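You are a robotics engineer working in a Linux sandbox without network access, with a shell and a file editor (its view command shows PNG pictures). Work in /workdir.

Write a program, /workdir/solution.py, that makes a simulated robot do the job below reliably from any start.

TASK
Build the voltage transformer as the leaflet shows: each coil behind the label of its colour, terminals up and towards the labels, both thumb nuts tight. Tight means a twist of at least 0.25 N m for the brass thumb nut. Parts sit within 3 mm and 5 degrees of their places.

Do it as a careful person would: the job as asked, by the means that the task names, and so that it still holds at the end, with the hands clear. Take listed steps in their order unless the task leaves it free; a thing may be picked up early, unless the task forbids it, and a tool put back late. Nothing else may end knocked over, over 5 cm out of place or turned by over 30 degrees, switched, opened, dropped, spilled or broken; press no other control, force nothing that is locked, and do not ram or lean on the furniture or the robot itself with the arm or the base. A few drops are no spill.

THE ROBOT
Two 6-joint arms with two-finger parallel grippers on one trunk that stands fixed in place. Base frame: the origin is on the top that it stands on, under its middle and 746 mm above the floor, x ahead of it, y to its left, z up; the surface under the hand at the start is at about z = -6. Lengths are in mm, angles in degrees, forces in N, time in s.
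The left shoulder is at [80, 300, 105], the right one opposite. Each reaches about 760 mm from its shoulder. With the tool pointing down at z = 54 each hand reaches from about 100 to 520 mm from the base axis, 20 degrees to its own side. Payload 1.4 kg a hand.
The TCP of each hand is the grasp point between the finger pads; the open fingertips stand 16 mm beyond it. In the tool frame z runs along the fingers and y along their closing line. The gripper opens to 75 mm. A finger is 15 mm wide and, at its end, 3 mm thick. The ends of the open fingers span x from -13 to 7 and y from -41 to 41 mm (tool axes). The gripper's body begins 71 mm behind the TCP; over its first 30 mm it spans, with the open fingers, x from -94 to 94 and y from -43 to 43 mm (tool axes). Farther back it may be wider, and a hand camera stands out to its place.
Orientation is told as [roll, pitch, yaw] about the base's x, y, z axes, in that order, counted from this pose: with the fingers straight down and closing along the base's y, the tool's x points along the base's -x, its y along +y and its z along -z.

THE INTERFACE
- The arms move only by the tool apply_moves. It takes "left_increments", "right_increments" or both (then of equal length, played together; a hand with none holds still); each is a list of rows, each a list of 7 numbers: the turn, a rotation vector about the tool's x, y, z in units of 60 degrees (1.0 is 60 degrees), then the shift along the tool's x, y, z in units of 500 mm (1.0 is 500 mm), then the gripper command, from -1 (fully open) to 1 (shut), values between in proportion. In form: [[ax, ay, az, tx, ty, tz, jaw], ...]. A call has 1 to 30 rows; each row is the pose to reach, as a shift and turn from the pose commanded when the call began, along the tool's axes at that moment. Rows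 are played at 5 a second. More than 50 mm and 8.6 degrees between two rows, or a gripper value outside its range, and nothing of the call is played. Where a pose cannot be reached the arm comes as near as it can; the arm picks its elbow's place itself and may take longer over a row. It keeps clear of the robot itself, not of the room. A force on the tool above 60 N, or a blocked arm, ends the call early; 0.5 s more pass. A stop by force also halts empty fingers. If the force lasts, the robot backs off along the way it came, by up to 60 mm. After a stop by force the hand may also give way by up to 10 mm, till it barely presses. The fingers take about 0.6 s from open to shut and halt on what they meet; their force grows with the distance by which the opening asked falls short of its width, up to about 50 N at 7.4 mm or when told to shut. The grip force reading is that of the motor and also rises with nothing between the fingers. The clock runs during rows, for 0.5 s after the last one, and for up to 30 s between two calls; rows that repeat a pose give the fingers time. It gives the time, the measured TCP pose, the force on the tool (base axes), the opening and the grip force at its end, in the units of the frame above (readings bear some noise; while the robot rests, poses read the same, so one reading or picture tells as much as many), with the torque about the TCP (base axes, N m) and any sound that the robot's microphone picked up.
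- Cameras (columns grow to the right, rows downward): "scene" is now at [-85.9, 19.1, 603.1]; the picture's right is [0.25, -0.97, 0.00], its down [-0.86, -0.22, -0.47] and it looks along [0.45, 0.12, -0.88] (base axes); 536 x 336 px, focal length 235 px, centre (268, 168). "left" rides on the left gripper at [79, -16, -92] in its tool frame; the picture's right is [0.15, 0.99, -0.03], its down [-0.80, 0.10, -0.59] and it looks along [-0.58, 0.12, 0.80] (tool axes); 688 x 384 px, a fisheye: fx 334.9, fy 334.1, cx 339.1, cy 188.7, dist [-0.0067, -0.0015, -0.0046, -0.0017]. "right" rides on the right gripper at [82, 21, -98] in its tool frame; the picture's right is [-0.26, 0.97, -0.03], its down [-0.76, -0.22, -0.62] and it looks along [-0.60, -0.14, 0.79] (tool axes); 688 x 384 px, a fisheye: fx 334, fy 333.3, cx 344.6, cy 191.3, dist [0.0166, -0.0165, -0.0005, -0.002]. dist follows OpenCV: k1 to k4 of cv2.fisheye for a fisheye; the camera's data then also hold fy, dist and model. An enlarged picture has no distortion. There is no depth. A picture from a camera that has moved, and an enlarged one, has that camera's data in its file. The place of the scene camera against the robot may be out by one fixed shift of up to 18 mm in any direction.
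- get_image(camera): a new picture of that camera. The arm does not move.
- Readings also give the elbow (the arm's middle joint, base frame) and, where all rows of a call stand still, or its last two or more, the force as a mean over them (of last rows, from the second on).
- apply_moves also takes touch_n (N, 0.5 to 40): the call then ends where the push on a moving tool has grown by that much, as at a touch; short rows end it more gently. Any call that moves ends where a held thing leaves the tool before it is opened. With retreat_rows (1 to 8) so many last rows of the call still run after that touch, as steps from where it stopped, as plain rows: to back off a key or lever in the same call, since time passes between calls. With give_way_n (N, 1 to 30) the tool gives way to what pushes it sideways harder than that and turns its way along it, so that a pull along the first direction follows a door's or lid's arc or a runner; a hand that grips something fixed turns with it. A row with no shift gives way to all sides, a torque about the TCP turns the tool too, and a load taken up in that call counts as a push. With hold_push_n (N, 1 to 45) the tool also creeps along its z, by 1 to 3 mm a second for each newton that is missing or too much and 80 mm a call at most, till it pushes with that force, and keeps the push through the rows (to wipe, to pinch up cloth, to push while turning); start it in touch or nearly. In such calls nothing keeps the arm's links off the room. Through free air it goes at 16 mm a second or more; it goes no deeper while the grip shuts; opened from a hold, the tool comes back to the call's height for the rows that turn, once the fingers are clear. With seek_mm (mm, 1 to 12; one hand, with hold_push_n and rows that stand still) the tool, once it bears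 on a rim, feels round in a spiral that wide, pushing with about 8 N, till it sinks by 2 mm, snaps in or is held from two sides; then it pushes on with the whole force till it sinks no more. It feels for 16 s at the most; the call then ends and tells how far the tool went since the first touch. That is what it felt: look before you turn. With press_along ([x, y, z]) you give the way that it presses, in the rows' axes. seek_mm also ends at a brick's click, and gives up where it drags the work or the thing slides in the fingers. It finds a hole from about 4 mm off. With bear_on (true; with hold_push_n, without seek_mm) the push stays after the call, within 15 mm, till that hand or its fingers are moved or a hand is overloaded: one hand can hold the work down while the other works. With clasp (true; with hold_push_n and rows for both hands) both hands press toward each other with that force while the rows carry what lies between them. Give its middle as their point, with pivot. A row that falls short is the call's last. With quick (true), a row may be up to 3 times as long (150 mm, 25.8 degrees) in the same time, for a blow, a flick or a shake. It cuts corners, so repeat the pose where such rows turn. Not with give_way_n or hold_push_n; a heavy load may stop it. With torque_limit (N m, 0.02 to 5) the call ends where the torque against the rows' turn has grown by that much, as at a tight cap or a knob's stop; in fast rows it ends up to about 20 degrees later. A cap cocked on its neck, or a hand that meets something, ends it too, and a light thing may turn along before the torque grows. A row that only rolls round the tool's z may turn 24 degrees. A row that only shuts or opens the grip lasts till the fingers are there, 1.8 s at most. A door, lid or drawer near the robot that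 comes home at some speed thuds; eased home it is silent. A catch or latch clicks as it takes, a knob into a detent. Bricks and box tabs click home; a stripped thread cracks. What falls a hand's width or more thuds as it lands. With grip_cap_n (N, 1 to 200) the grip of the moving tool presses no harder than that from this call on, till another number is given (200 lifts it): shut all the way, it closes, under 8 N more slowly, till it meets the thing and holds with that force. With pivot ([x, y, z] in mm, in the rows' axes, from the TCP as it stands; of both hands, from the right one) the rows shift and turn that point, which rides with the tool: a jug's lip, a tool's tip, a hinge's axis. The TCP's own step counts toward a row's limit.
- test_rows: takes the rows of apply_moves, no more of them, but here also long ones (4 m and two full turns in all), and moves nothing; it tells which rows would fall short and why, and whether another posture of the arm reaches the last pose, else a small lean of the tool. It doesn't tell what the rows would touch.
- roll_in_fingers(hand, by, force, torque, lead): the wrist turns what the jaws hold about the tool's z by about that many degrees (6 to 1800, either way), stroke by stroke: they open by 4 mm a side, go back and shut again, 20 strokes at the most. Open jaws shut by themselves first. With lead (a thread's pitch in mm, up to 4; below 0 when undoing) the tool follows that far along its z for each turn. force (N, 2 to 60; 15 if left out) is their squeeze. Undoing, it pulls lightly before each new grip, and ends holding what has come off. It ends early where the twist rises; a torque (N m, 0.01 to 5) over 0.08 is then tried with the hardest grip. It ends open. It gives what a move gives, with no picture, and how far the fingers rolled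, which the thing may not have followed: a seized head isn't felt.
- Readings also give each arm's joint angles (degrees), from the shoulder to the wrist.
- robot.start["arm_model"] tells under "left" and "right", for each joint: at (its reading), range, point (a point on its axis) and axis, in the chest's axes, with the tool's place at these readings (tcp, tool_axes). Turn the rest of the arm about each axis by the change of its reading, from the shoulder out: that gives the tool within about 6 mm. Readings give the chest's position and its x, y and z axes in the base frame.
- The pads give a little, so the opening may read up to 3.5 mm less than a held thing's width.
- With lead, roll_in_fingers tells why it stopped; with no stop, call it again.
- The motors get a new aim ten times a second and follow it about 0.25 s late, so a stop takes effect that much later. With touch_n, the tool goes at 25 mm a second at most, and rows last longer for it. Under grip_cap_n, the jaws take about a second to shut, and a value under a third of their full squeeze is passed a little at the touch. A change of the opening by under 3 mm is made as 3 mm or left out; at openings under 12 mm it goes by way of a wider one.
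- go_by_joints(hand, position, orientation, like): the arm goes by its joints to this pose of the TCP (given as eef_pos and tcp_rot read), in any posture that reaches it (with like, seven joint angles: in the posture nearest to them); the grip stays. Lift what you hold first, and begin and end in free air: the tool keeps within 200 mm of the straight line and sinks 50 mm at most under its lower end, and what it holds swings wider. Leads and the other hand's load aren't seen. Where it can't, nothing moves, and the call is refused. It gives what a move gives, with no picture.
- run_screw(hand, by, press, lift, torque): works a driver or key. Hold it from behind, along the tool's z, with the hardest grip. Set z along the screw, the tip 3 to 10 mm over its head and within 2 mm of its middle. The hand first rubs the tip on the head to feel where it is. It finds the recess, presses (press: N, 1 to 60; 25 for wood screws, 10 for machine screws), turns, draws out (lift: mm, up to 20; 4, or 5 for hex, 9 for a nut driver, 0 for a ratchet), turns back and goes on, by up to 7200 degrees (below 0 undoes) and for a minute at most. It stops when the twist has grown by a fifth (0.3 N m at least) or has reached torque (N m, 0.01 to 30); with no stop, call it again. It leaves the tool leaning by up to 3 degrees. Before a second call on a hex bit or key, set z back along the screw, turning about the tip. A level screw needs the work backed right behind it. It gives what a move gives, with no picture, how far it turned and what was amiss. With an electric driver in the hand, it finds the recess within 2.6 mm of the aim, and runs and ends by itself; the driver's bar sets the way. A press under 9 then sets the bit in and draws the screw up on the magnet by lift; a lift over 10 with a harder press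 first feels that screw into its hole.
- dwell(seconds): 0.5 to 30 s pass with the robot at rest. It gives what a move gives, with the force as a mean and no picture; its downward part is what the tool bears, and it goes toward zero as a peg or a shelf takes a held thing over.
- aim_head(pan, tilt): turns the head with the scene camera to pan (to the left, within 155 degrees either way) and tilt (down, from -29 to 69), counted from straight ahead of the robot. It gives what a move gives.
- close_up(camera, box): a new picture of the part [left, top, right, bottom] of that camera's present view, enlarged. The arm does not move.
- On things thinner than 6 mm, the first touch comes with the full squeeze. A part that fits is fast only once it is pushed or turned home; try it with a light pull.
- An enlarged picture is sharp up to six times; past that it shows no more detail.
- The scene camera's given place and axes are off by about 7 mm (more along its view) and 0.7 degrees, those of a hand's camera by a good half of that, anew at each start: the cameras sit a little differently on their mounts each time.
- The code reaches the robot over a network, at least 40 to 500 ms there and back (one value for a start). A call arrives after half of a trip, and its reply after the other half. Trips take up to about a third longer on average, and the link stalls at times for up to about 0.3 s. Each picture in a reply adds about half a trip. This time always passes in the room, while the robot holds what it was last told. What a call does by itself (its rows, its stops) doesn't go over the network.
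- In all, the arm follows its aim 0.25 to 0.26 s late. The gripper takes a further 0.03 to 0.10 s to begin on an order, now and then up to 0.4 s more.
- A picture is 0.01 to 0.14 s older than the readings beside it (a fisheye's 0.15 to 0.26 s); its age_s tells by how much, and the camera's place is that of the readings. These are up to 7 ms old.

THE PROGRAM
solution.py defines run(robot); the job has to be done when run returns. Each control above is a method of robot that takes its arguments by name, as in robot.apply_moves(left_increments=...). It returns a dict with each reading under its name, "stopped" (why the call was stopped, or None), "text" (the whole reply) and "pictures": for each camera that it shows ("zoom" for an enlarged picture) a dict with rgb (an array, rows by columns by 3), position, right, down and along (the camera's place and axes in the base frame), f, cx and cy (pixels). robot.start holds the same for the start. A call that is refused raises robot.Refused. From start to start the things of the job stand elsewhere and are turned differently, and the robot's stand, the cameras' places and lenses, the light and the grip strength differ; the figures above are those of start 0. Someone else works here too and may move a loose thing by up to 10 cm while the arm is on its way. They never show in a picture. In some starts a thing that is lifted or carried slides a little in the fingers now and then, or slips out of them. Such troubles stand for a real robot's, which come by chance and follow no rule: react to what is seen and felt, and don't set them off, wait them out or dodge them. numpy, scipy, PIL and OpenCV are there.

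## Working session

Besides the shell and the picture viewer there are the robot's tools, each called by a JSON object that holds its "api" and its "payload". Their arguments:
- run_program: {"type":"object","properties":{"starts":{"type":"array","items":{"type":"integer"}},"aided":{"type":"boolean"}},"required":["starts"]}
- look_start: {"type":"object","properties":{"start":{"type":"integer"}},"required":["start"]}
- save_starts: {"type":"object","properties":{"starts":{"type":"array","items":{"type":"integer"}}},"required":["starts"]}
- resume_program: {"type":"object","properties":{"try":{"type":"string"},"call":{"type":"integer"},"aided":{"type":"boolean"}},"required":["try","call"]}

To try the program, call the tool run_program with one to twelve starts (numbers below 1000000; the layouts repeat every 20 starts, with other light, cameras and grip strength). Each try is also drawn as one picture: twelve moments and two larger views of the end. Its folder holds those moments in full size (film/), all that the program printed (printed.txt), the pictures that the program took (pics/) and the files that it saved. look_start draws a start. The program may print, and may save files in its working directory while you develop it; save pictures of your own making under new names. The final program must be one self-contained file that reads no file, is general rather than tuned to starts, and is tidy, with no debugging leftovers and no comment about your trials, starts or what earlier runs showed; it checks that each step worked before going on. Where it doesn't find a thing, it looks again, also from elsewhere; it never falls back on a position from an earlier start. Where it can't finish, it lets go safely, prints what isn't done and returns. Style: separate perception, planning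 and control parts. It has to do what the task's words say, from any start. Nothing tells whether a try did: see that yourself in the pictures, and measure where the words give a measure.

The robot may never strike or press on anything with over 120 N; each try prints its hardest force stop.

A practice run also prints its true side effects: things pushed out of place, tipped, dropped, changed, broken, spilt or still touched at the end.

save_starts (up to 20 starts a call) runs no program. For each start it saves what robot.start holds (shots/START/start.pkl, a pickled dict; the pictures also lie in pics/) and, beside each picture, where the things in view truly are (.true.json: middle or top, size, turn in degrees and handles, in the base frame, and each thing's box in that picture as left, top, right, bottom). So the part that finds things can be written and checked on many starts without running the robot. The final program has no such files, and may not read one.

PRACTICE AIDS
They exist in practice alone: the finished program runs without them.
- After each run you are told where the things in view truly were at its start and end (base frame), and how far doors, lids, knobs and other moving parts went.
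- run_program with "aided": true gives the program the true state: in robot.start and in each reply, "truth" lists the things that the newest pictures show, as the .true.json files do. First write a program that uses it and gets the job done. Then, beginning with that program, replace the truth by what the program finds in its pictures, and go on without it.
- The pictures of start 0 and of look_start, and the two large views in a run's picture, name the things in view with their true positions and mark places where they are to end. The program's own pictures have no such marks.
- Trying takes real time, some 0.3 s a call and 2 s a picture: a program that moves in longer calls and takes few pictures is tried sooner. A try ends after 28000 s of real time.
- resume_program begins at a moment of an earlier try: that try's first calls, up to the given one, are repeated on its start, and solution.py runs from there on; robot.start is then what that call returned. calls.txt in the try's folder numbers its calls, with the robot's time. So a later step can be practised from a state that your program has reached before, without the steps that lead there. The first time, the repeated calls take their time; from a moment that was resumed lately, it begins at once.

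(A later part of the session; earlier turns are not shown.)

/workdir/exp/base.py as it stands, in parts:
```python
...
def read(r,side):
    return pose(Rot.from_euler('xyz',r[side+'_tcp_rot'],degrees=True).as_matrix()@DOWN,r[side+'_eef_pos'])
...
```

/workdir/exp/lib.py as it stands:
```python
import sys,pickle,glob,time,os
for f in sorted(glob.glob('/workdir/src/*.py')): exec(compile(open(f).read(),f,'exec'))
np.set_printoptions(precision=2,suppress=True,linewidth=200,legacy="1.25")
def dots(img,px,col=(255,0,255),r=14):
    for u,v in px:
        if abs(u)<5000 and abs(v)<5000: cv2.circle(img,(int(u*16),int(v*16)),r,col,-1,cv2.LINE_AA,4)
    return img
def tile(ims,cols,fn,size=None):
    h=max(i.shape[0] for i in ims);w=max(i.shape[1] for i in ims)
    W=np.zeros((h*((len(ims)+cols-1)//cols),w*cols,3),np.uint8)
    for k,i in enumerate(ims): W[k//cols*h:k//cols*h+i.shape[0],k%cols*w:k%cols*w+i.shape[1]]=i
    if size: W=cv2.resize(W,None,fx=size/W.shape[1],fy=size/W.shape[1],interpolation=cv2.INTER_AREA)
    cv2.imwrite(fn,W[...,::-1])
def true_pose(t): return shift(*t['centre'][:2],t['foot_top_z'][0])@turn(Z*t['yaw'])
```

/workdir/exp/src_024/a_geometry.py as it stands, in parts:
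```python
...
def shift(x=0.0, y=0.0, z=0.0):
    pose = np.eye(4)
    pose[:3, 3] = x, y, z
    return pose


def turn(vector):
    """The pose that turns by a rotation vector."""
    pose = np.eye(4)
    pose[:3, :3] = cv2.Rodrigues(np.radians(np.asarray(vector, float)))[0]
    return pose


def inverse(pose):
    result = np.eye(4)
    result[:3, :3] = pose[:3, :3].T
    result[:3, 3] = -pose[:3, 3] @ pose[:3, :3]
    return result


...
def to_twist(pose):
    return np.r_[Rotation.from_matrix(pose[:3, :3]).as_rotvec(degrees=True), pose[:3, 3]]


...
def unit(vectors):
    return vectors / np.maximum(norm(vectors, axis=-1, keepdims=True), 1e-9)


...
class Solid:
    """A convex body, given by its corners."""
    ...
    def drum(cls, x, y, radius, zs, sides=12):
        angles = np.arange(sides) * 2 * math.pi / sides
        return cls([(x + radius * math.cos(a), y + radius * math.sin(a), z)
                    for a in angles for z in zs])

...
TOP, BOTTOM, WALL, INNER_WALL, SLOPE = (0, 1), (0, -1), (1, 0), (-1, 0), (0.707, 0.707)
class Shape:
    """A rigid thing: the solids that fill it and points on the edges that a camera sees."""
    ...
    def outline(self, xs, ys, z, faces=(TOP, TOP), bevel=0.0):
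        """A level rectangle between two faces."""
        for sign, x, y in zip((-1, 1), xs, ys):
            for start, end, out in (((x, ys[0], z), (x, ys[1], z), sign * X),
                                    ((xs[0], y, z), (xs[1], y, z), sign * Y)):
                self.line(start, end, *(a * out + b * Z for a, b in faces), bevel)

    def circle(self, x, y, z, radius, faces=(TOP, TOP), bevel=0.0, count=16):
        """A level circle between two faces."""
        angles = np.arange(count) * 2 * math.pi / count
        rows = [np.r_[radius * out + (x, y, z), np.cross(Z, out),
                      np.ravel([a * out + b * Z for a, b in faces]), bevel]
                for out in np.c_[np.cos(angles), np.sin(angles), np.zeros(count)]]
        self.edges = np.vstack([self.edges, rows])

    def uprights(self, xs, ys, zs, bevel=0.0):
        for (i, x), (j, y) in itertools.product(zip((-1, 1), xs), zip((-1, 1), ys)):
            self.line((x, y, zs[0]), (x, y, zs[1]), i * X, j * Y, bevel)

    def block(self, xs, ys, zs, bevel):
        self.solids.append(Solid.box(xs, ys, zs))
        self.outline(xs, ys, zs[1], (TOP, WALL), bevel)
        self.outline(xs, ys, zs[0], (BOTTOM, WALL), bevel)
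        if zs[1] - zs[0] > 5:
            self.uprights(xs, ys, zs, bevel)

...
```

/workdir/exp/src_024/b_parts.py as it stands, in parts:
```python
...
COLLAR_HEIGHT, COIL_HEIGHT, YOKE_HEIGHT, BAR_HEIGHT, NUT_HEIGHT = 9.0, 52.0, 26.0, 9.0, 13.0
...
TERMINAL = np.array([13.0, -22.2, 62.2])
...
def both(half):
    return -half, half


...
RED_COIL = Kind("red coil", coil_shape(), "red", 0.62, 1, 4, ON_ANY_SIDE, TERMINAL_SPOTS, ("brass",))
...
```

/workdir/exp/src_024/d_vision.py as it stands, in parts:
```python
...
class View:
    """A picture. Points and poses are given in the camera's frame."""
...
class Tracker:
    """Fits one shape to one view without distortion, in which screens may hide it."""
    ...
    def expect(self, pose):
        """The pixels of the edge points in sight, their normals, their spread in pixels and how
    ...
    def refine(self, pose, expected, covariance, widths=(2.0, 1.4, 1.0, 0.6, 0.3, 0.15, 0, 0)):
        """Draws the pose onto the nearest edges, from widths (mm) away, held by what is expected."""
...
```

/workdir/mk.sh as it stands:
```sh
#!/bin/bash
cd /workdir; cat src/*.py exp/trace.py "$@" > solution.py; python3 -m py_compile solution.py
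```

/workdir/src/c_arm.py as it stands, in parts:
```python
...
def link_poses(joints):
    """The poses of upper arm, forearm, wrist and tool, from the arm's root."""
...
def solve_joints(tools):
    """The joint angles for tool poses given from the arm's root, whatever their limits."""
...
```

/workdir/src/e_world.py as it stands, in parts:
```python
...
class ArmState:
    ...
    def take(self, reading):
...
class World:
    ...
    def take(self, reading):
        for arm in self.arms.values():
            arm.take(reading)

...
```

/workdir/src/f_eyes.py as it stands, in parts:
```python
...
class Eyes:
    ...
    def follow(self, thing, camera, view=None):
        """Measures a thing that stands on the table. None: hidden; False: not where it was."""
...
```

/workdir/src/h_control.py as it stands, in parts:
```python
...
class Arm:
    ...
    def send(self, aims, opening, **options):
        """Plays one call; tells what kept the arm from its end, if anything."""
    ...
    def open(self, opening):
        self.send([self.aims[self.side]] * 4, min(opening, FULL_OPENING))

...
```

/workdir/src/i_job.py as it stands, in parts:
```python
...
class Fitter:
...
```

View /tmp/m.png

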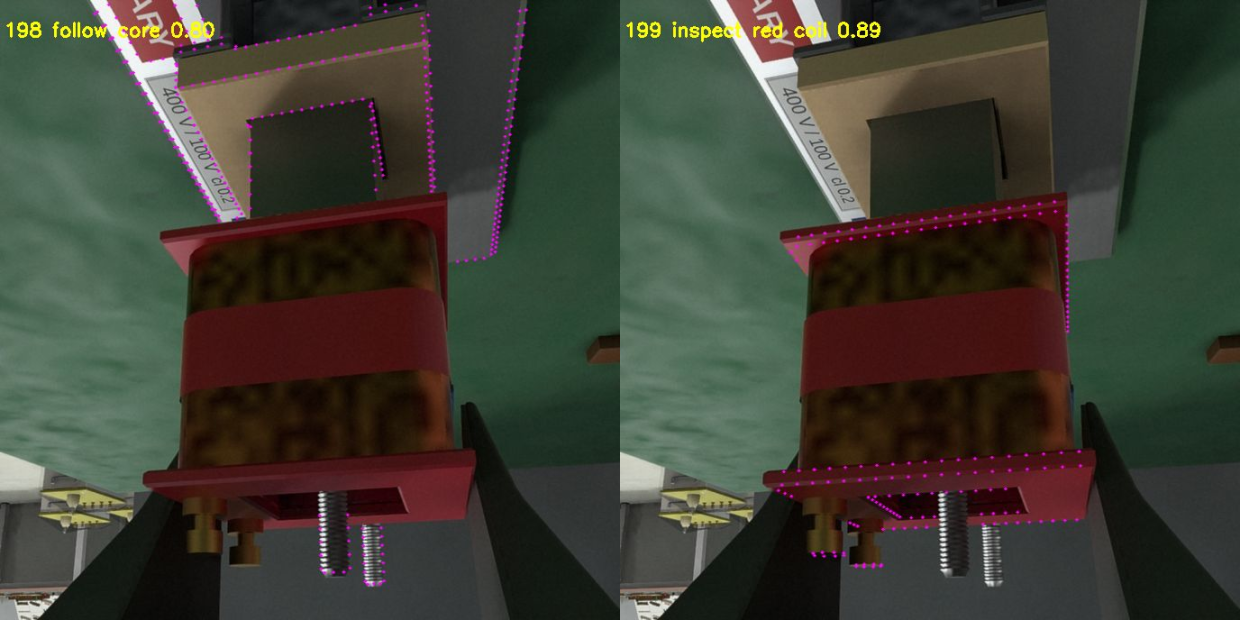

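```bash
cd /workdir && cat exp/findpic.py | head -20; cat > /tmp/g.py <<'E'
exec(open('/workdir/exp/lib.py').read())
import json
from PIL import Image
def load(run,n):
    ref=cv2.imread(f'{run}/v{n:03d}.jpg');best=(1e9,None)
    for p in sorted(glob.glob(run+'/pics/*zoom*.png'))[max(0,n-110):n+40]:
        im=cv2.imread(p)
        if im.shape==ref.shape: best=min(best,(np.abs(im.astype(int)-ref).mean(),p))
    p=best[1];d=json.load(open(p[:-4]+'.json'));d['rgb']=np.array(Image.open(p).convert('RGB'));return View(d)
v=load('/workdir/runs/032_start9',199);print(v.size)
px=np.array([(161,232),(447,193),(144,485),(476,464),(453,520)],float)*v.size/620
def new_coil():
    shape = Shape(3.0)
    for zs in ((0, 3), (COIL_HEIGHT - 3, COIL_HEIGHT)):
        shape.block(both(28), both(28), zs, 0.6)
        for z in (zs[0] + 0.5, zs[0] + 1.1, zs[0] + 1.7): shape.uprights(both(28), both(28), (z, z + 0.8), 0.6)
    shape.outline(both(14.55), both(14.55), COIL_HEIGHT, (TOP, INNER_WALL), 0.6)
    shape.solids.append(Solid([*itertools.product(both(25.5),both(23),(2,50)),*itertools.product(both(23),both(25.5),(2,50))]))
    for x, y, z in (TERMINAL, TERMINAL * (-1, 1, 1)):
        shape.solids.append(Solid.drum(x, y, 3.5, (COIL_HEIGHT, z), 8))
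        shape.circle(x, y, z, 3.5, count=10)
    return shape
obj=np.array([(-28,-28,0),(-28,28,0),(-28,-28,52),(-28,28,52),(28,28,52)],float)
K=np.array([[v.focal,0,v.centre[0]],[0,v.focal,v.centre[1]],[0,0,1]])
_,r,t=cv2.solvePnP(obj,px,K,None,flags=cv2.SOLVEPNP_SQPNP);P=turn(np.degrees(r[:,0]));P[:3,3]=t[:,0]
cov=np.diag([1,3,1,2,.7,2])**2.
P=Tracker(v,new_coil()).refine(P,P,cov*4).pose
for name,sh in (('old',RED_COIL.shape),('new',new_coil())):
  for d in (-5,-3,0,3,5):
    Q=shift(*d*unit(P[:3,3]))@P@shift(0,.3*d,0);o=[]
    for k in range(3):
        f=Tracker(v,sh).refine(Q,Q,cov);Q=f.pose;o.append(to_twist(inverse(P)@Q)[3].round(1))
    print(name,d,o,round(f.support,2),f.count)
cv2.imwrite('/tmp/m.png',dots(v.rgb.astype(np.uint8).copy(),Tracker(v,new_coil()).expect(P)[0])[...,::-1])
E
python3 /tmp/g.py
```

```text
import glob,cv2,json,numpy as np
def findpic(run,n):
    v=cv2.imread(f'/workdir/runs/{run}/v{n:03d}.jpg');best=(1e9,None)
    for f in glob.glob(f'/workdir/runs/{run}/pics/*zoom.png'):
        i=cv2.imread(f)
        if i.shape==v.shape: best=min(best,(np.abs(i[::4,::4].astype(int)-v[::4,::4]).mean(),f))
    p=json.load(open(best[1][:-4]+'.json'));p['rgb']=cv2.imread(best[1])[...,::-1];p['file']=best
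    return p
[688 688]
old -5 [-0.8, -0.5, -0.5] 0.91 171
old -3 [-0.5, -0.5, -0.5] 0.91 171
old 0 [0.2, -0.5, -0.5] 0.91 171
old 3 [2.5, -0.3, -0.5] 0.91 171
old 5 [3.8, 3.8, 3.8] 0.81 158
new -5 [-0.3, -0.4, -0.7] 0.89 183
new -3 [-0.4, -0.7, -0.6] 0.91 185
new 0 [-0.3, -0.7, -0.6] 0.9 185
new 3 [-0.1, -0.7, -0.6] 0.9 185
new 5 [3.7, 2.8, 2.7] 0.84 183
```

```bash
cd /workdir && n=$(grep -n "doesn't go on" runs/032_start3/printed.txt | cut -d: -f1); head -$n runs/032_start3/printed.txt | grep -E "route" | tail -1 | cut -c1-200; head -$n runs/032_start3/printed.txt | tail -300 | grep -E "lower|route" | sed "s/  */ /g; s/\[ /[/g; s/array//g" | cut -c6-100 | tail -62 | awk 'NR<=14 || NR%3==0'; head -$n runs/032_start3/printed.txt | tail -9 | cut -c1-120;  tail -n +$n runs/032_start3/printed.txt | grep -E "lower|route|seated" | sed "s/  */ /g; s/\[ /[/g; s/array//g" | cut -c6-100 | head -16
```

```text
642s route thumb nut 1.5 10 [('right', array([ 321., -239.]), 18, 1.5, 0, 0)]
lower [-0.18 0.6 -0.47 -1.57 -1.39 14.53] goal 15.0 lag [0.73 1.35 0.62] [4.9, 1.7, 3.0]
lower [-0.24 0.18 -0.36 -0.24 -1.87 14.32] goal 15.0 lag [-0.57 2.05 0.7 ] [4.4, 1.2, 2.6]
lower [-0.25 0.16 -0.33 -0.06 -1.83 14.37] goal 15.0 lag [-0.64 1.25 0.71] [2.6, 0.7, 1.8]
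lower [-0.09 0.04 0.21 0.2 -1.49 14.33] goal 15.0 lag [-0.88 1.43 0.65] [-1.1, 0.8, -0.6]
lower [-0.11 -0.07 0.25 0.78 -0.94 14.75] goal 15.0 lag [-0.86 -0.2 0.09] [-2.5, -1.3, -4.1]
lower [-0.15 -0.04 0.41 0.88 -0.27 14.79] goal 15.0 lag [-0.89 -0.17 0.14] [0.0, -1.0, -3.0]
lower [-0.13 -0.22 0.55 -1.08 1.14 12.1 ] goal 9.5 lag [1.76 -0.02 -2.18] [2.0, 0.1, 7.0]
lower [0.03 -0.25 0.42 -0.74 1.02 12.11] goal 8.6 lag [0.87 0.26 -3.15] [-5.5, -1.1, 4.9]
lower [0.23 -0.28 0.18 -0.42 1.09 12.23] goal 8.6 lag [0.8 -0.42 -3.44] [-4.8, -0.4, 4.9]
lower [0.2 -0.31 -0.03 0.28 1.09 12.35] goal 8.7 lag [0.33 -1.27 -3.73] [-4.9, -0.9, 5.7]
lower [0.12 -0.59 -0.16 3.92 -0.37 19.01] goal 19.0 lag [-3.43 -0.9 -0.54] [-4.7, -0.5, -4.9]
lower [0.28 0.04 -0.11 0.69 0.4 15.54] goal 15.0 lag [-0.46 -1.03 -0.5 ] [0.2, 0.3, 1.9]
lower [0.25 0.06 -0.14 0.58 0.33 15.62] goal 15.0 lag [-0.49 -0.6 -0.5 ] [0.6, 0.1, 2.2]
lower [0.01 0.09 -0.13 -1.75 0.76 12.26] goal 9.5 lag [2.01 -0.44 -2.16] [0.8, -1.1, 11.8]
lower [-0.22 -4.87 -0.09 -1.84 0.64 11.79] goal 8.8 lag [0.8 -0.41 -3.18] [0.7, -1.1, 14.9]
lower [-0.27 -0.24 -0.03 4.63 -2.46 16.78] goal 19.0 lag [-4.59 -0.25 0.89] [-4.9, -1.3, -5.0]
lower [0.03 0.22 -0.13 0.74 -0.69 14.58] goal 15.0 lag [-1.08 0.31 0.42] [-1.0, -1.2, -4.0]
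lower [-0.26 0.48 0.12 -3.44 0.9 12.18] goal 8.7 lag [3.12 0.74 -2.87] [-1.9, -0.8, 7.8]
lower [-0.29 -1.07 -0.2 7.63 -1.57 18.83] goal 19.0 lag [-6.23 -2.25 -0.81] [-3.4, -1.0, -3.0]
lower [-0.07 0.1 -0.23 0.37 -0.54 15.12] goal 15.0 lag [-0.63 0.29 -0.11] [-3.4, -0.1, -3.9]
lower [0.3 0.38 -0.09 -2.43 0.38 12.29] goal 8.9 lag [2.36 -0.19 -3.04] [-5.0, -2.0, 7.6]
lower [-0.33 -0.27 0.24 2.24 0.19 13.97] goal 15.0 lag [-1.81 -0.24 0.56] [4.0, 2.0, 0.8]
lower [0.12 0.29 0.1 -2.67 0.5 12.22] goal 9.5 lag [2.33 -0.39 -2.13] [3.2, 0.7, 8.6]
lower [0.27 0.3 0.17 -2.54 0.41 12.46] goal 8.9 lag [2.43 0.61 -3.21] [-5.6, -1.8, 9.4]
lower [0.02 0.04 0.09 1.59 0.48 15.29] goal 15.0 lag [-1.48 -0.33 -0.17] [-4.1, -1.5, -4.8]
lower [0.01 0.31 -0.13 -2.8 0.5 12.2 ] goal 9.5 lag [2.41 0.73 -2.22] [3.4, 0.6, 8.1]
lower [0.33 0.18 -0.19 -2.63 0.47 12.41] goal 8.8 lag [2.42 0.64 -3.33] [-5.2, -1.5, 8.9]
lower [-0.29 0.3 0.11 0.28 -0.65 14.54] goal 15.0 lag [-0.84 0.48 0.7 ] [0.5, 0.9, 2.0]
lower [-0.06 0.38 0.05 -0.21 -0.67 14.45] goal 15.0 lag [-0.29 -0.11 0.67] [-2.4, -1.1, -2.5]
lower [-0.19 0.02 0.05 -2.43 -0.14 12.45] goal 8.8 lag [1.84 1.91 -3.6 ] [-5.2, -1.7, 9.2]
  [416] follow core right sup 0.84 n 780 col 0.36 d [-0.01  0.02 -0.01 -0.07  0.14 -0.1 ]
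      miss [-0.01  0.02 -0.01 -0.07  0.14 -0.1 ] chi 0
  [417] inspect thumb nut right sup 0.96 n 67 col 0.99 d [-0.08  0.07 -0.    0.01 -0.08 -0.05]
892s lower [-0.18  0.48  0.04 -2.19 -0.17 12.45] goal 8.9 lag [ 1.85  0.81 -3.4 ] [-5.6, -1.7, 9.9]
  [418] follow core right sup 0.81 n 748 col 0.34 d [ 0.05 -0.11  0.02  0.03 -0.05  0.79]
      miss [ 0.05 -0.11  0.02  0.03 -0.05  0.79] chi 1
  [419] inspect thumb nut right sup 0.91 n 67 col 1.00 d [-0.21 -0.09  0.    0.38 -0.11 -0.3 ]
896s lower [-0.1  -0.52  0.18  7.16 -0.56 18.18] goal 19.0 lag [-5.94 -2.54 -0.25] [0.0, -0.9, -2.1]
Setback in fitting the thumb nut: the thumb nut doesn't go on
route thumb nut 2.1 10 [('right', ([322., -238.]), 14, 2.1, 0, 0)]
lower [-0.69 1.1 0.06 -3.3 -2.17 15. ] goal 16.1 lag [3.54 0.71 0.9 ] [4.4, 0.1, 2.7]
lower [-0.31 0.39 -0.03 -2.25 -1.24 14.73] goal 15.0 lag [2.35 0.62 0.39] [6.3, 0.3, 2.9]
lower [-0.15 0.18 -0.15 -1.53 -0.45 13.93] goal 15.0 lag [1.58 -0.21 1.11] [5.5, 0.9, 3.8]
lower [-0.16 0.18 -0.14 -1.33 -0.54 13.76] goal 15.0 lag [1.12 0.67 1.33] [0.1, 0.2, -1.7]
lower [0.15 -0.4 -0.15 -0.78 -0.22 12.49] goal 9.5 lag [1.09 0.08 -2.67] [2.8, 0.4, 10.8]
lower [0.32 -0.48 -0.12 -0.81 -0.16 12.57] goal 9.0 lag [0.85 0.17 -3.22] [-4.7, -0.8, 6.6]
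lower [0.32 -0.53 -0.09 -0.78 -0.22 12.7 ] goal 9.1 lag [0.89 0.25 -3.67] [-5.0, -0.4, 8.5]
lower [-0.03 0.18 -0.15 -0.91 0.15 12.65] goal 9.2 lag [0.89 -1.19 -3.18] [-5.3, -1.2, 11.3]
lower [0.09 -0.14 -0.07 3.76 2.95 18.42] goal 19.0 lag [-4.34 -1.9 -0.23] [-4.9, -2.5, -4.6]
lower [-0.26 0.53 -0.1 0.09 1.45 14.95] goal 15.0 lag [-1.05 -0.45 0.04] [4.4, 1.4, 2.7]
lower [-0.06 0.3 -0.28 -0.58 0.08 13.85] goal 15.0 lag [0.37 0.07 1.13] [5.4, 2.2, 2.7]
lower [-0.09 0.51 -0.36 -0.28 -0.56 9.62] goal 9.5 lag [0.25 0.38 -0.04] [4.8, 2.6, 4.1]
lower [0.11 0.26 -0.24 0.37 -0.16 5.88] goal 4.5 lag [0.22 -0.43 -1.23] [5.0, 1.3, 6.2]
seated thumb nut True [-0.04 0.49 -0. 0.17 -0.05 6.12]
 route thumb nut 1.7 95 [('right', ([588., -395.]), 24, 0.3, 0, 0), ('right', ([276., -186.]), 
```

```bash
cd /workdir && cat > exp/t14.py <<'E'
def _run(robot):
    f=Fitter(robot);a=f.arms['right'];rng=np.random.default_rng(1);out=[]
    for base in ([10,0,-10,-20,10,20.],[20,15,-25,-25,-15,-30.]):
        a.follow([np.array(base)]);T=link_poses(a.aims['right'])[-1];p=np.zeros(3)
        for k in range(50):
            p=0.9*p+rng.normal(0,1,3)*rng.choice([.5,1.5,4])
            aim=solve_joints(shift(*p)@T)
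            a.send([(aim+a.aims['right'])/2]+[aim]*3,75);m=a.state.motors.copy()
            f.world.take(robot.dwell(seconds=1.0))
            out.append((aim,m,a.state.motors.copy()))
    pickle.dump(np.array(out),open('lash.bin','wb'))
E
./mk.sh exp/t14.py
```

```text
(no output)
```

{"api": "run_program", "payload": {"starts": [3,9], "aided": true}}

```text
start 3: the program ran to its end; ended at 297 s after 202 calls; force stops 0; side effects: none; picture: runs/033_start3/film.png
truly, at the start (base frame, mm): transformer core middle [296.0, -214.0, 75.0], turned -49.0 degrees; pressboard collar middle [154.0, 54.0, 4.0], turned 117.0 degrees; red coil middle [534.0, -231.0, 31.0], turned 8.0 degrees; pressboard collar middle [253.0, -337.0, 4.0], turned -157.0 degrees; blue coil middle [240.0, -24.0, 31.0], turned -17.0 degrees; iron yoke middle [436.0, -131.0, 13.0], turned -9.0 degrees; clamp bar middle [427.0, -397.0, 4.0], turned 129.0 degrees; brass thumb nut middle [75.0, -87.0, 6.0], turned -101.0 degrees; brass thumb nut middle [585.0, -396.0, 6.0], turned 55.0 degrees; transformer leaflet middle [526.0, -7.0, 132.0], turned -39.0 degrees
truly, at the end (base frame, mm): transformer core middle [296.0, -214.0, 75.0], turned -49.0 degrees; pressboard collar middle [154.0, 54.0, 4.0], turned 117.0 degrees; red coil middle [534.0, -231.0, 31.0], turned 8.0 degrees; pressboard collar middle [253.0, -337.0, 4.0], turned -157.0 degrees; blue coil middle [240.0, -24.0, 31.0], turned -17.0 degrees; iron yoke middle [436.0, -131.0, 13.0], turned -9.0 degrees; clamp bar middle [427.0, -397.0, 4.0], turned 129.0 degrees; brass thumb nut middle [75.0, -87.0, 6.0], turned -101.0 degrees; brass thumb nut middle [585.0, -396.0, 6.0], turned 55.0 degrees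; transformer leaflet middle [526.0, -7.0, 132.0], turned -39.0 degrees
                                                                                                                                                                                                                                                                                                                                                                                                                                                                                                                                                                                                                                                                                                                                                                                                                                                                                                                                                                                                                                                                                                                                                                                                                                                                                                                                                                                                                                                                                                                                                                                                                                                                                                                                                                                                                                                                                                                                                                                                                                                                                                                                                                                                                                                                                                                                                                                                                        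                                                                                                                                                                          .

start 9: the program ran to its end; ended at 295 s after 202 calls; force stops 0; side effects: none; picture: runs/033_start9/film.png
truly, at the start (base frame, mm): transformer core middle [385.0, -202.0, 71.0], turned -39.0 degrees; pressboard collar middle [454.0, -112.0, 0.0], turned 91.0 degrees; red coil middle [174.0, -83.0, 27.0], turned 8.0 degrees; pressboard collar middle [282.0, -447.0, 0.0], turned -103.0 degrees; blue coil middle [491.0, -319.0, 27.0], turned -11.0 degrees; iron yoke middle [227.0, -278.0, 9.0], turned 12.0 degrees; clamp bar middle [686.0, -213.0, 0.0], turned -134.0 degrees; brass thumb nut middle [247.0, 51.0, 2.0], turned -40.0 degrees; brass thumb nut middle [579.0, -155.0, 2.0], turned 8.0 degrees; transformer leaflet middle [530.0, 54.0, 128.0], turned -39.0 degrees
truly, at the end (base frame, mm): transformer core middle [385.0, -202.0, 71.0], turned -39.0 degrees; pressboard collar middle [454.0, -112.0, 0.0], turned 91.0 degrees; red coil middle [174.0, -83.0, 27.0], turned 8.0 degrees; pressboard collar middle [282.0, -447.0, 0.0], turned -103.0 degrees; blue coil middle [491.0, -319.0, 27.0], turned -11.0 degrees; iron yoke middle [227.0, -278.0, 9.0], turned 12.0 degrees; clamp bar middle [686.0, -213.0, 0.0], turned -134.0 degrees; brass thumb nut middle [247.0, 51.0, 2.0], turned -40.0 degrees; brass thumb nut middle [579.0, -155.0, 2.0], turned 8.0 degrees; transformer leaflet middle [530.0, 54.0, 128.0], turned -39.0 degrees
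                                                                                                                                                                                                                                                                                                                                                                                                                                                                                                                                                                                                                                                                                                                                                                                                                                                                                                                                                                                                                                                                                                                                                                                                                                                                                                                                                                                                                                                                                                                                                                                                                                                                                                                                                                                                                                                                                                                                                                                                                                                                                                                                                                                                                                                                                                                                                                                                                                                                                                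                                                                                                  .
```

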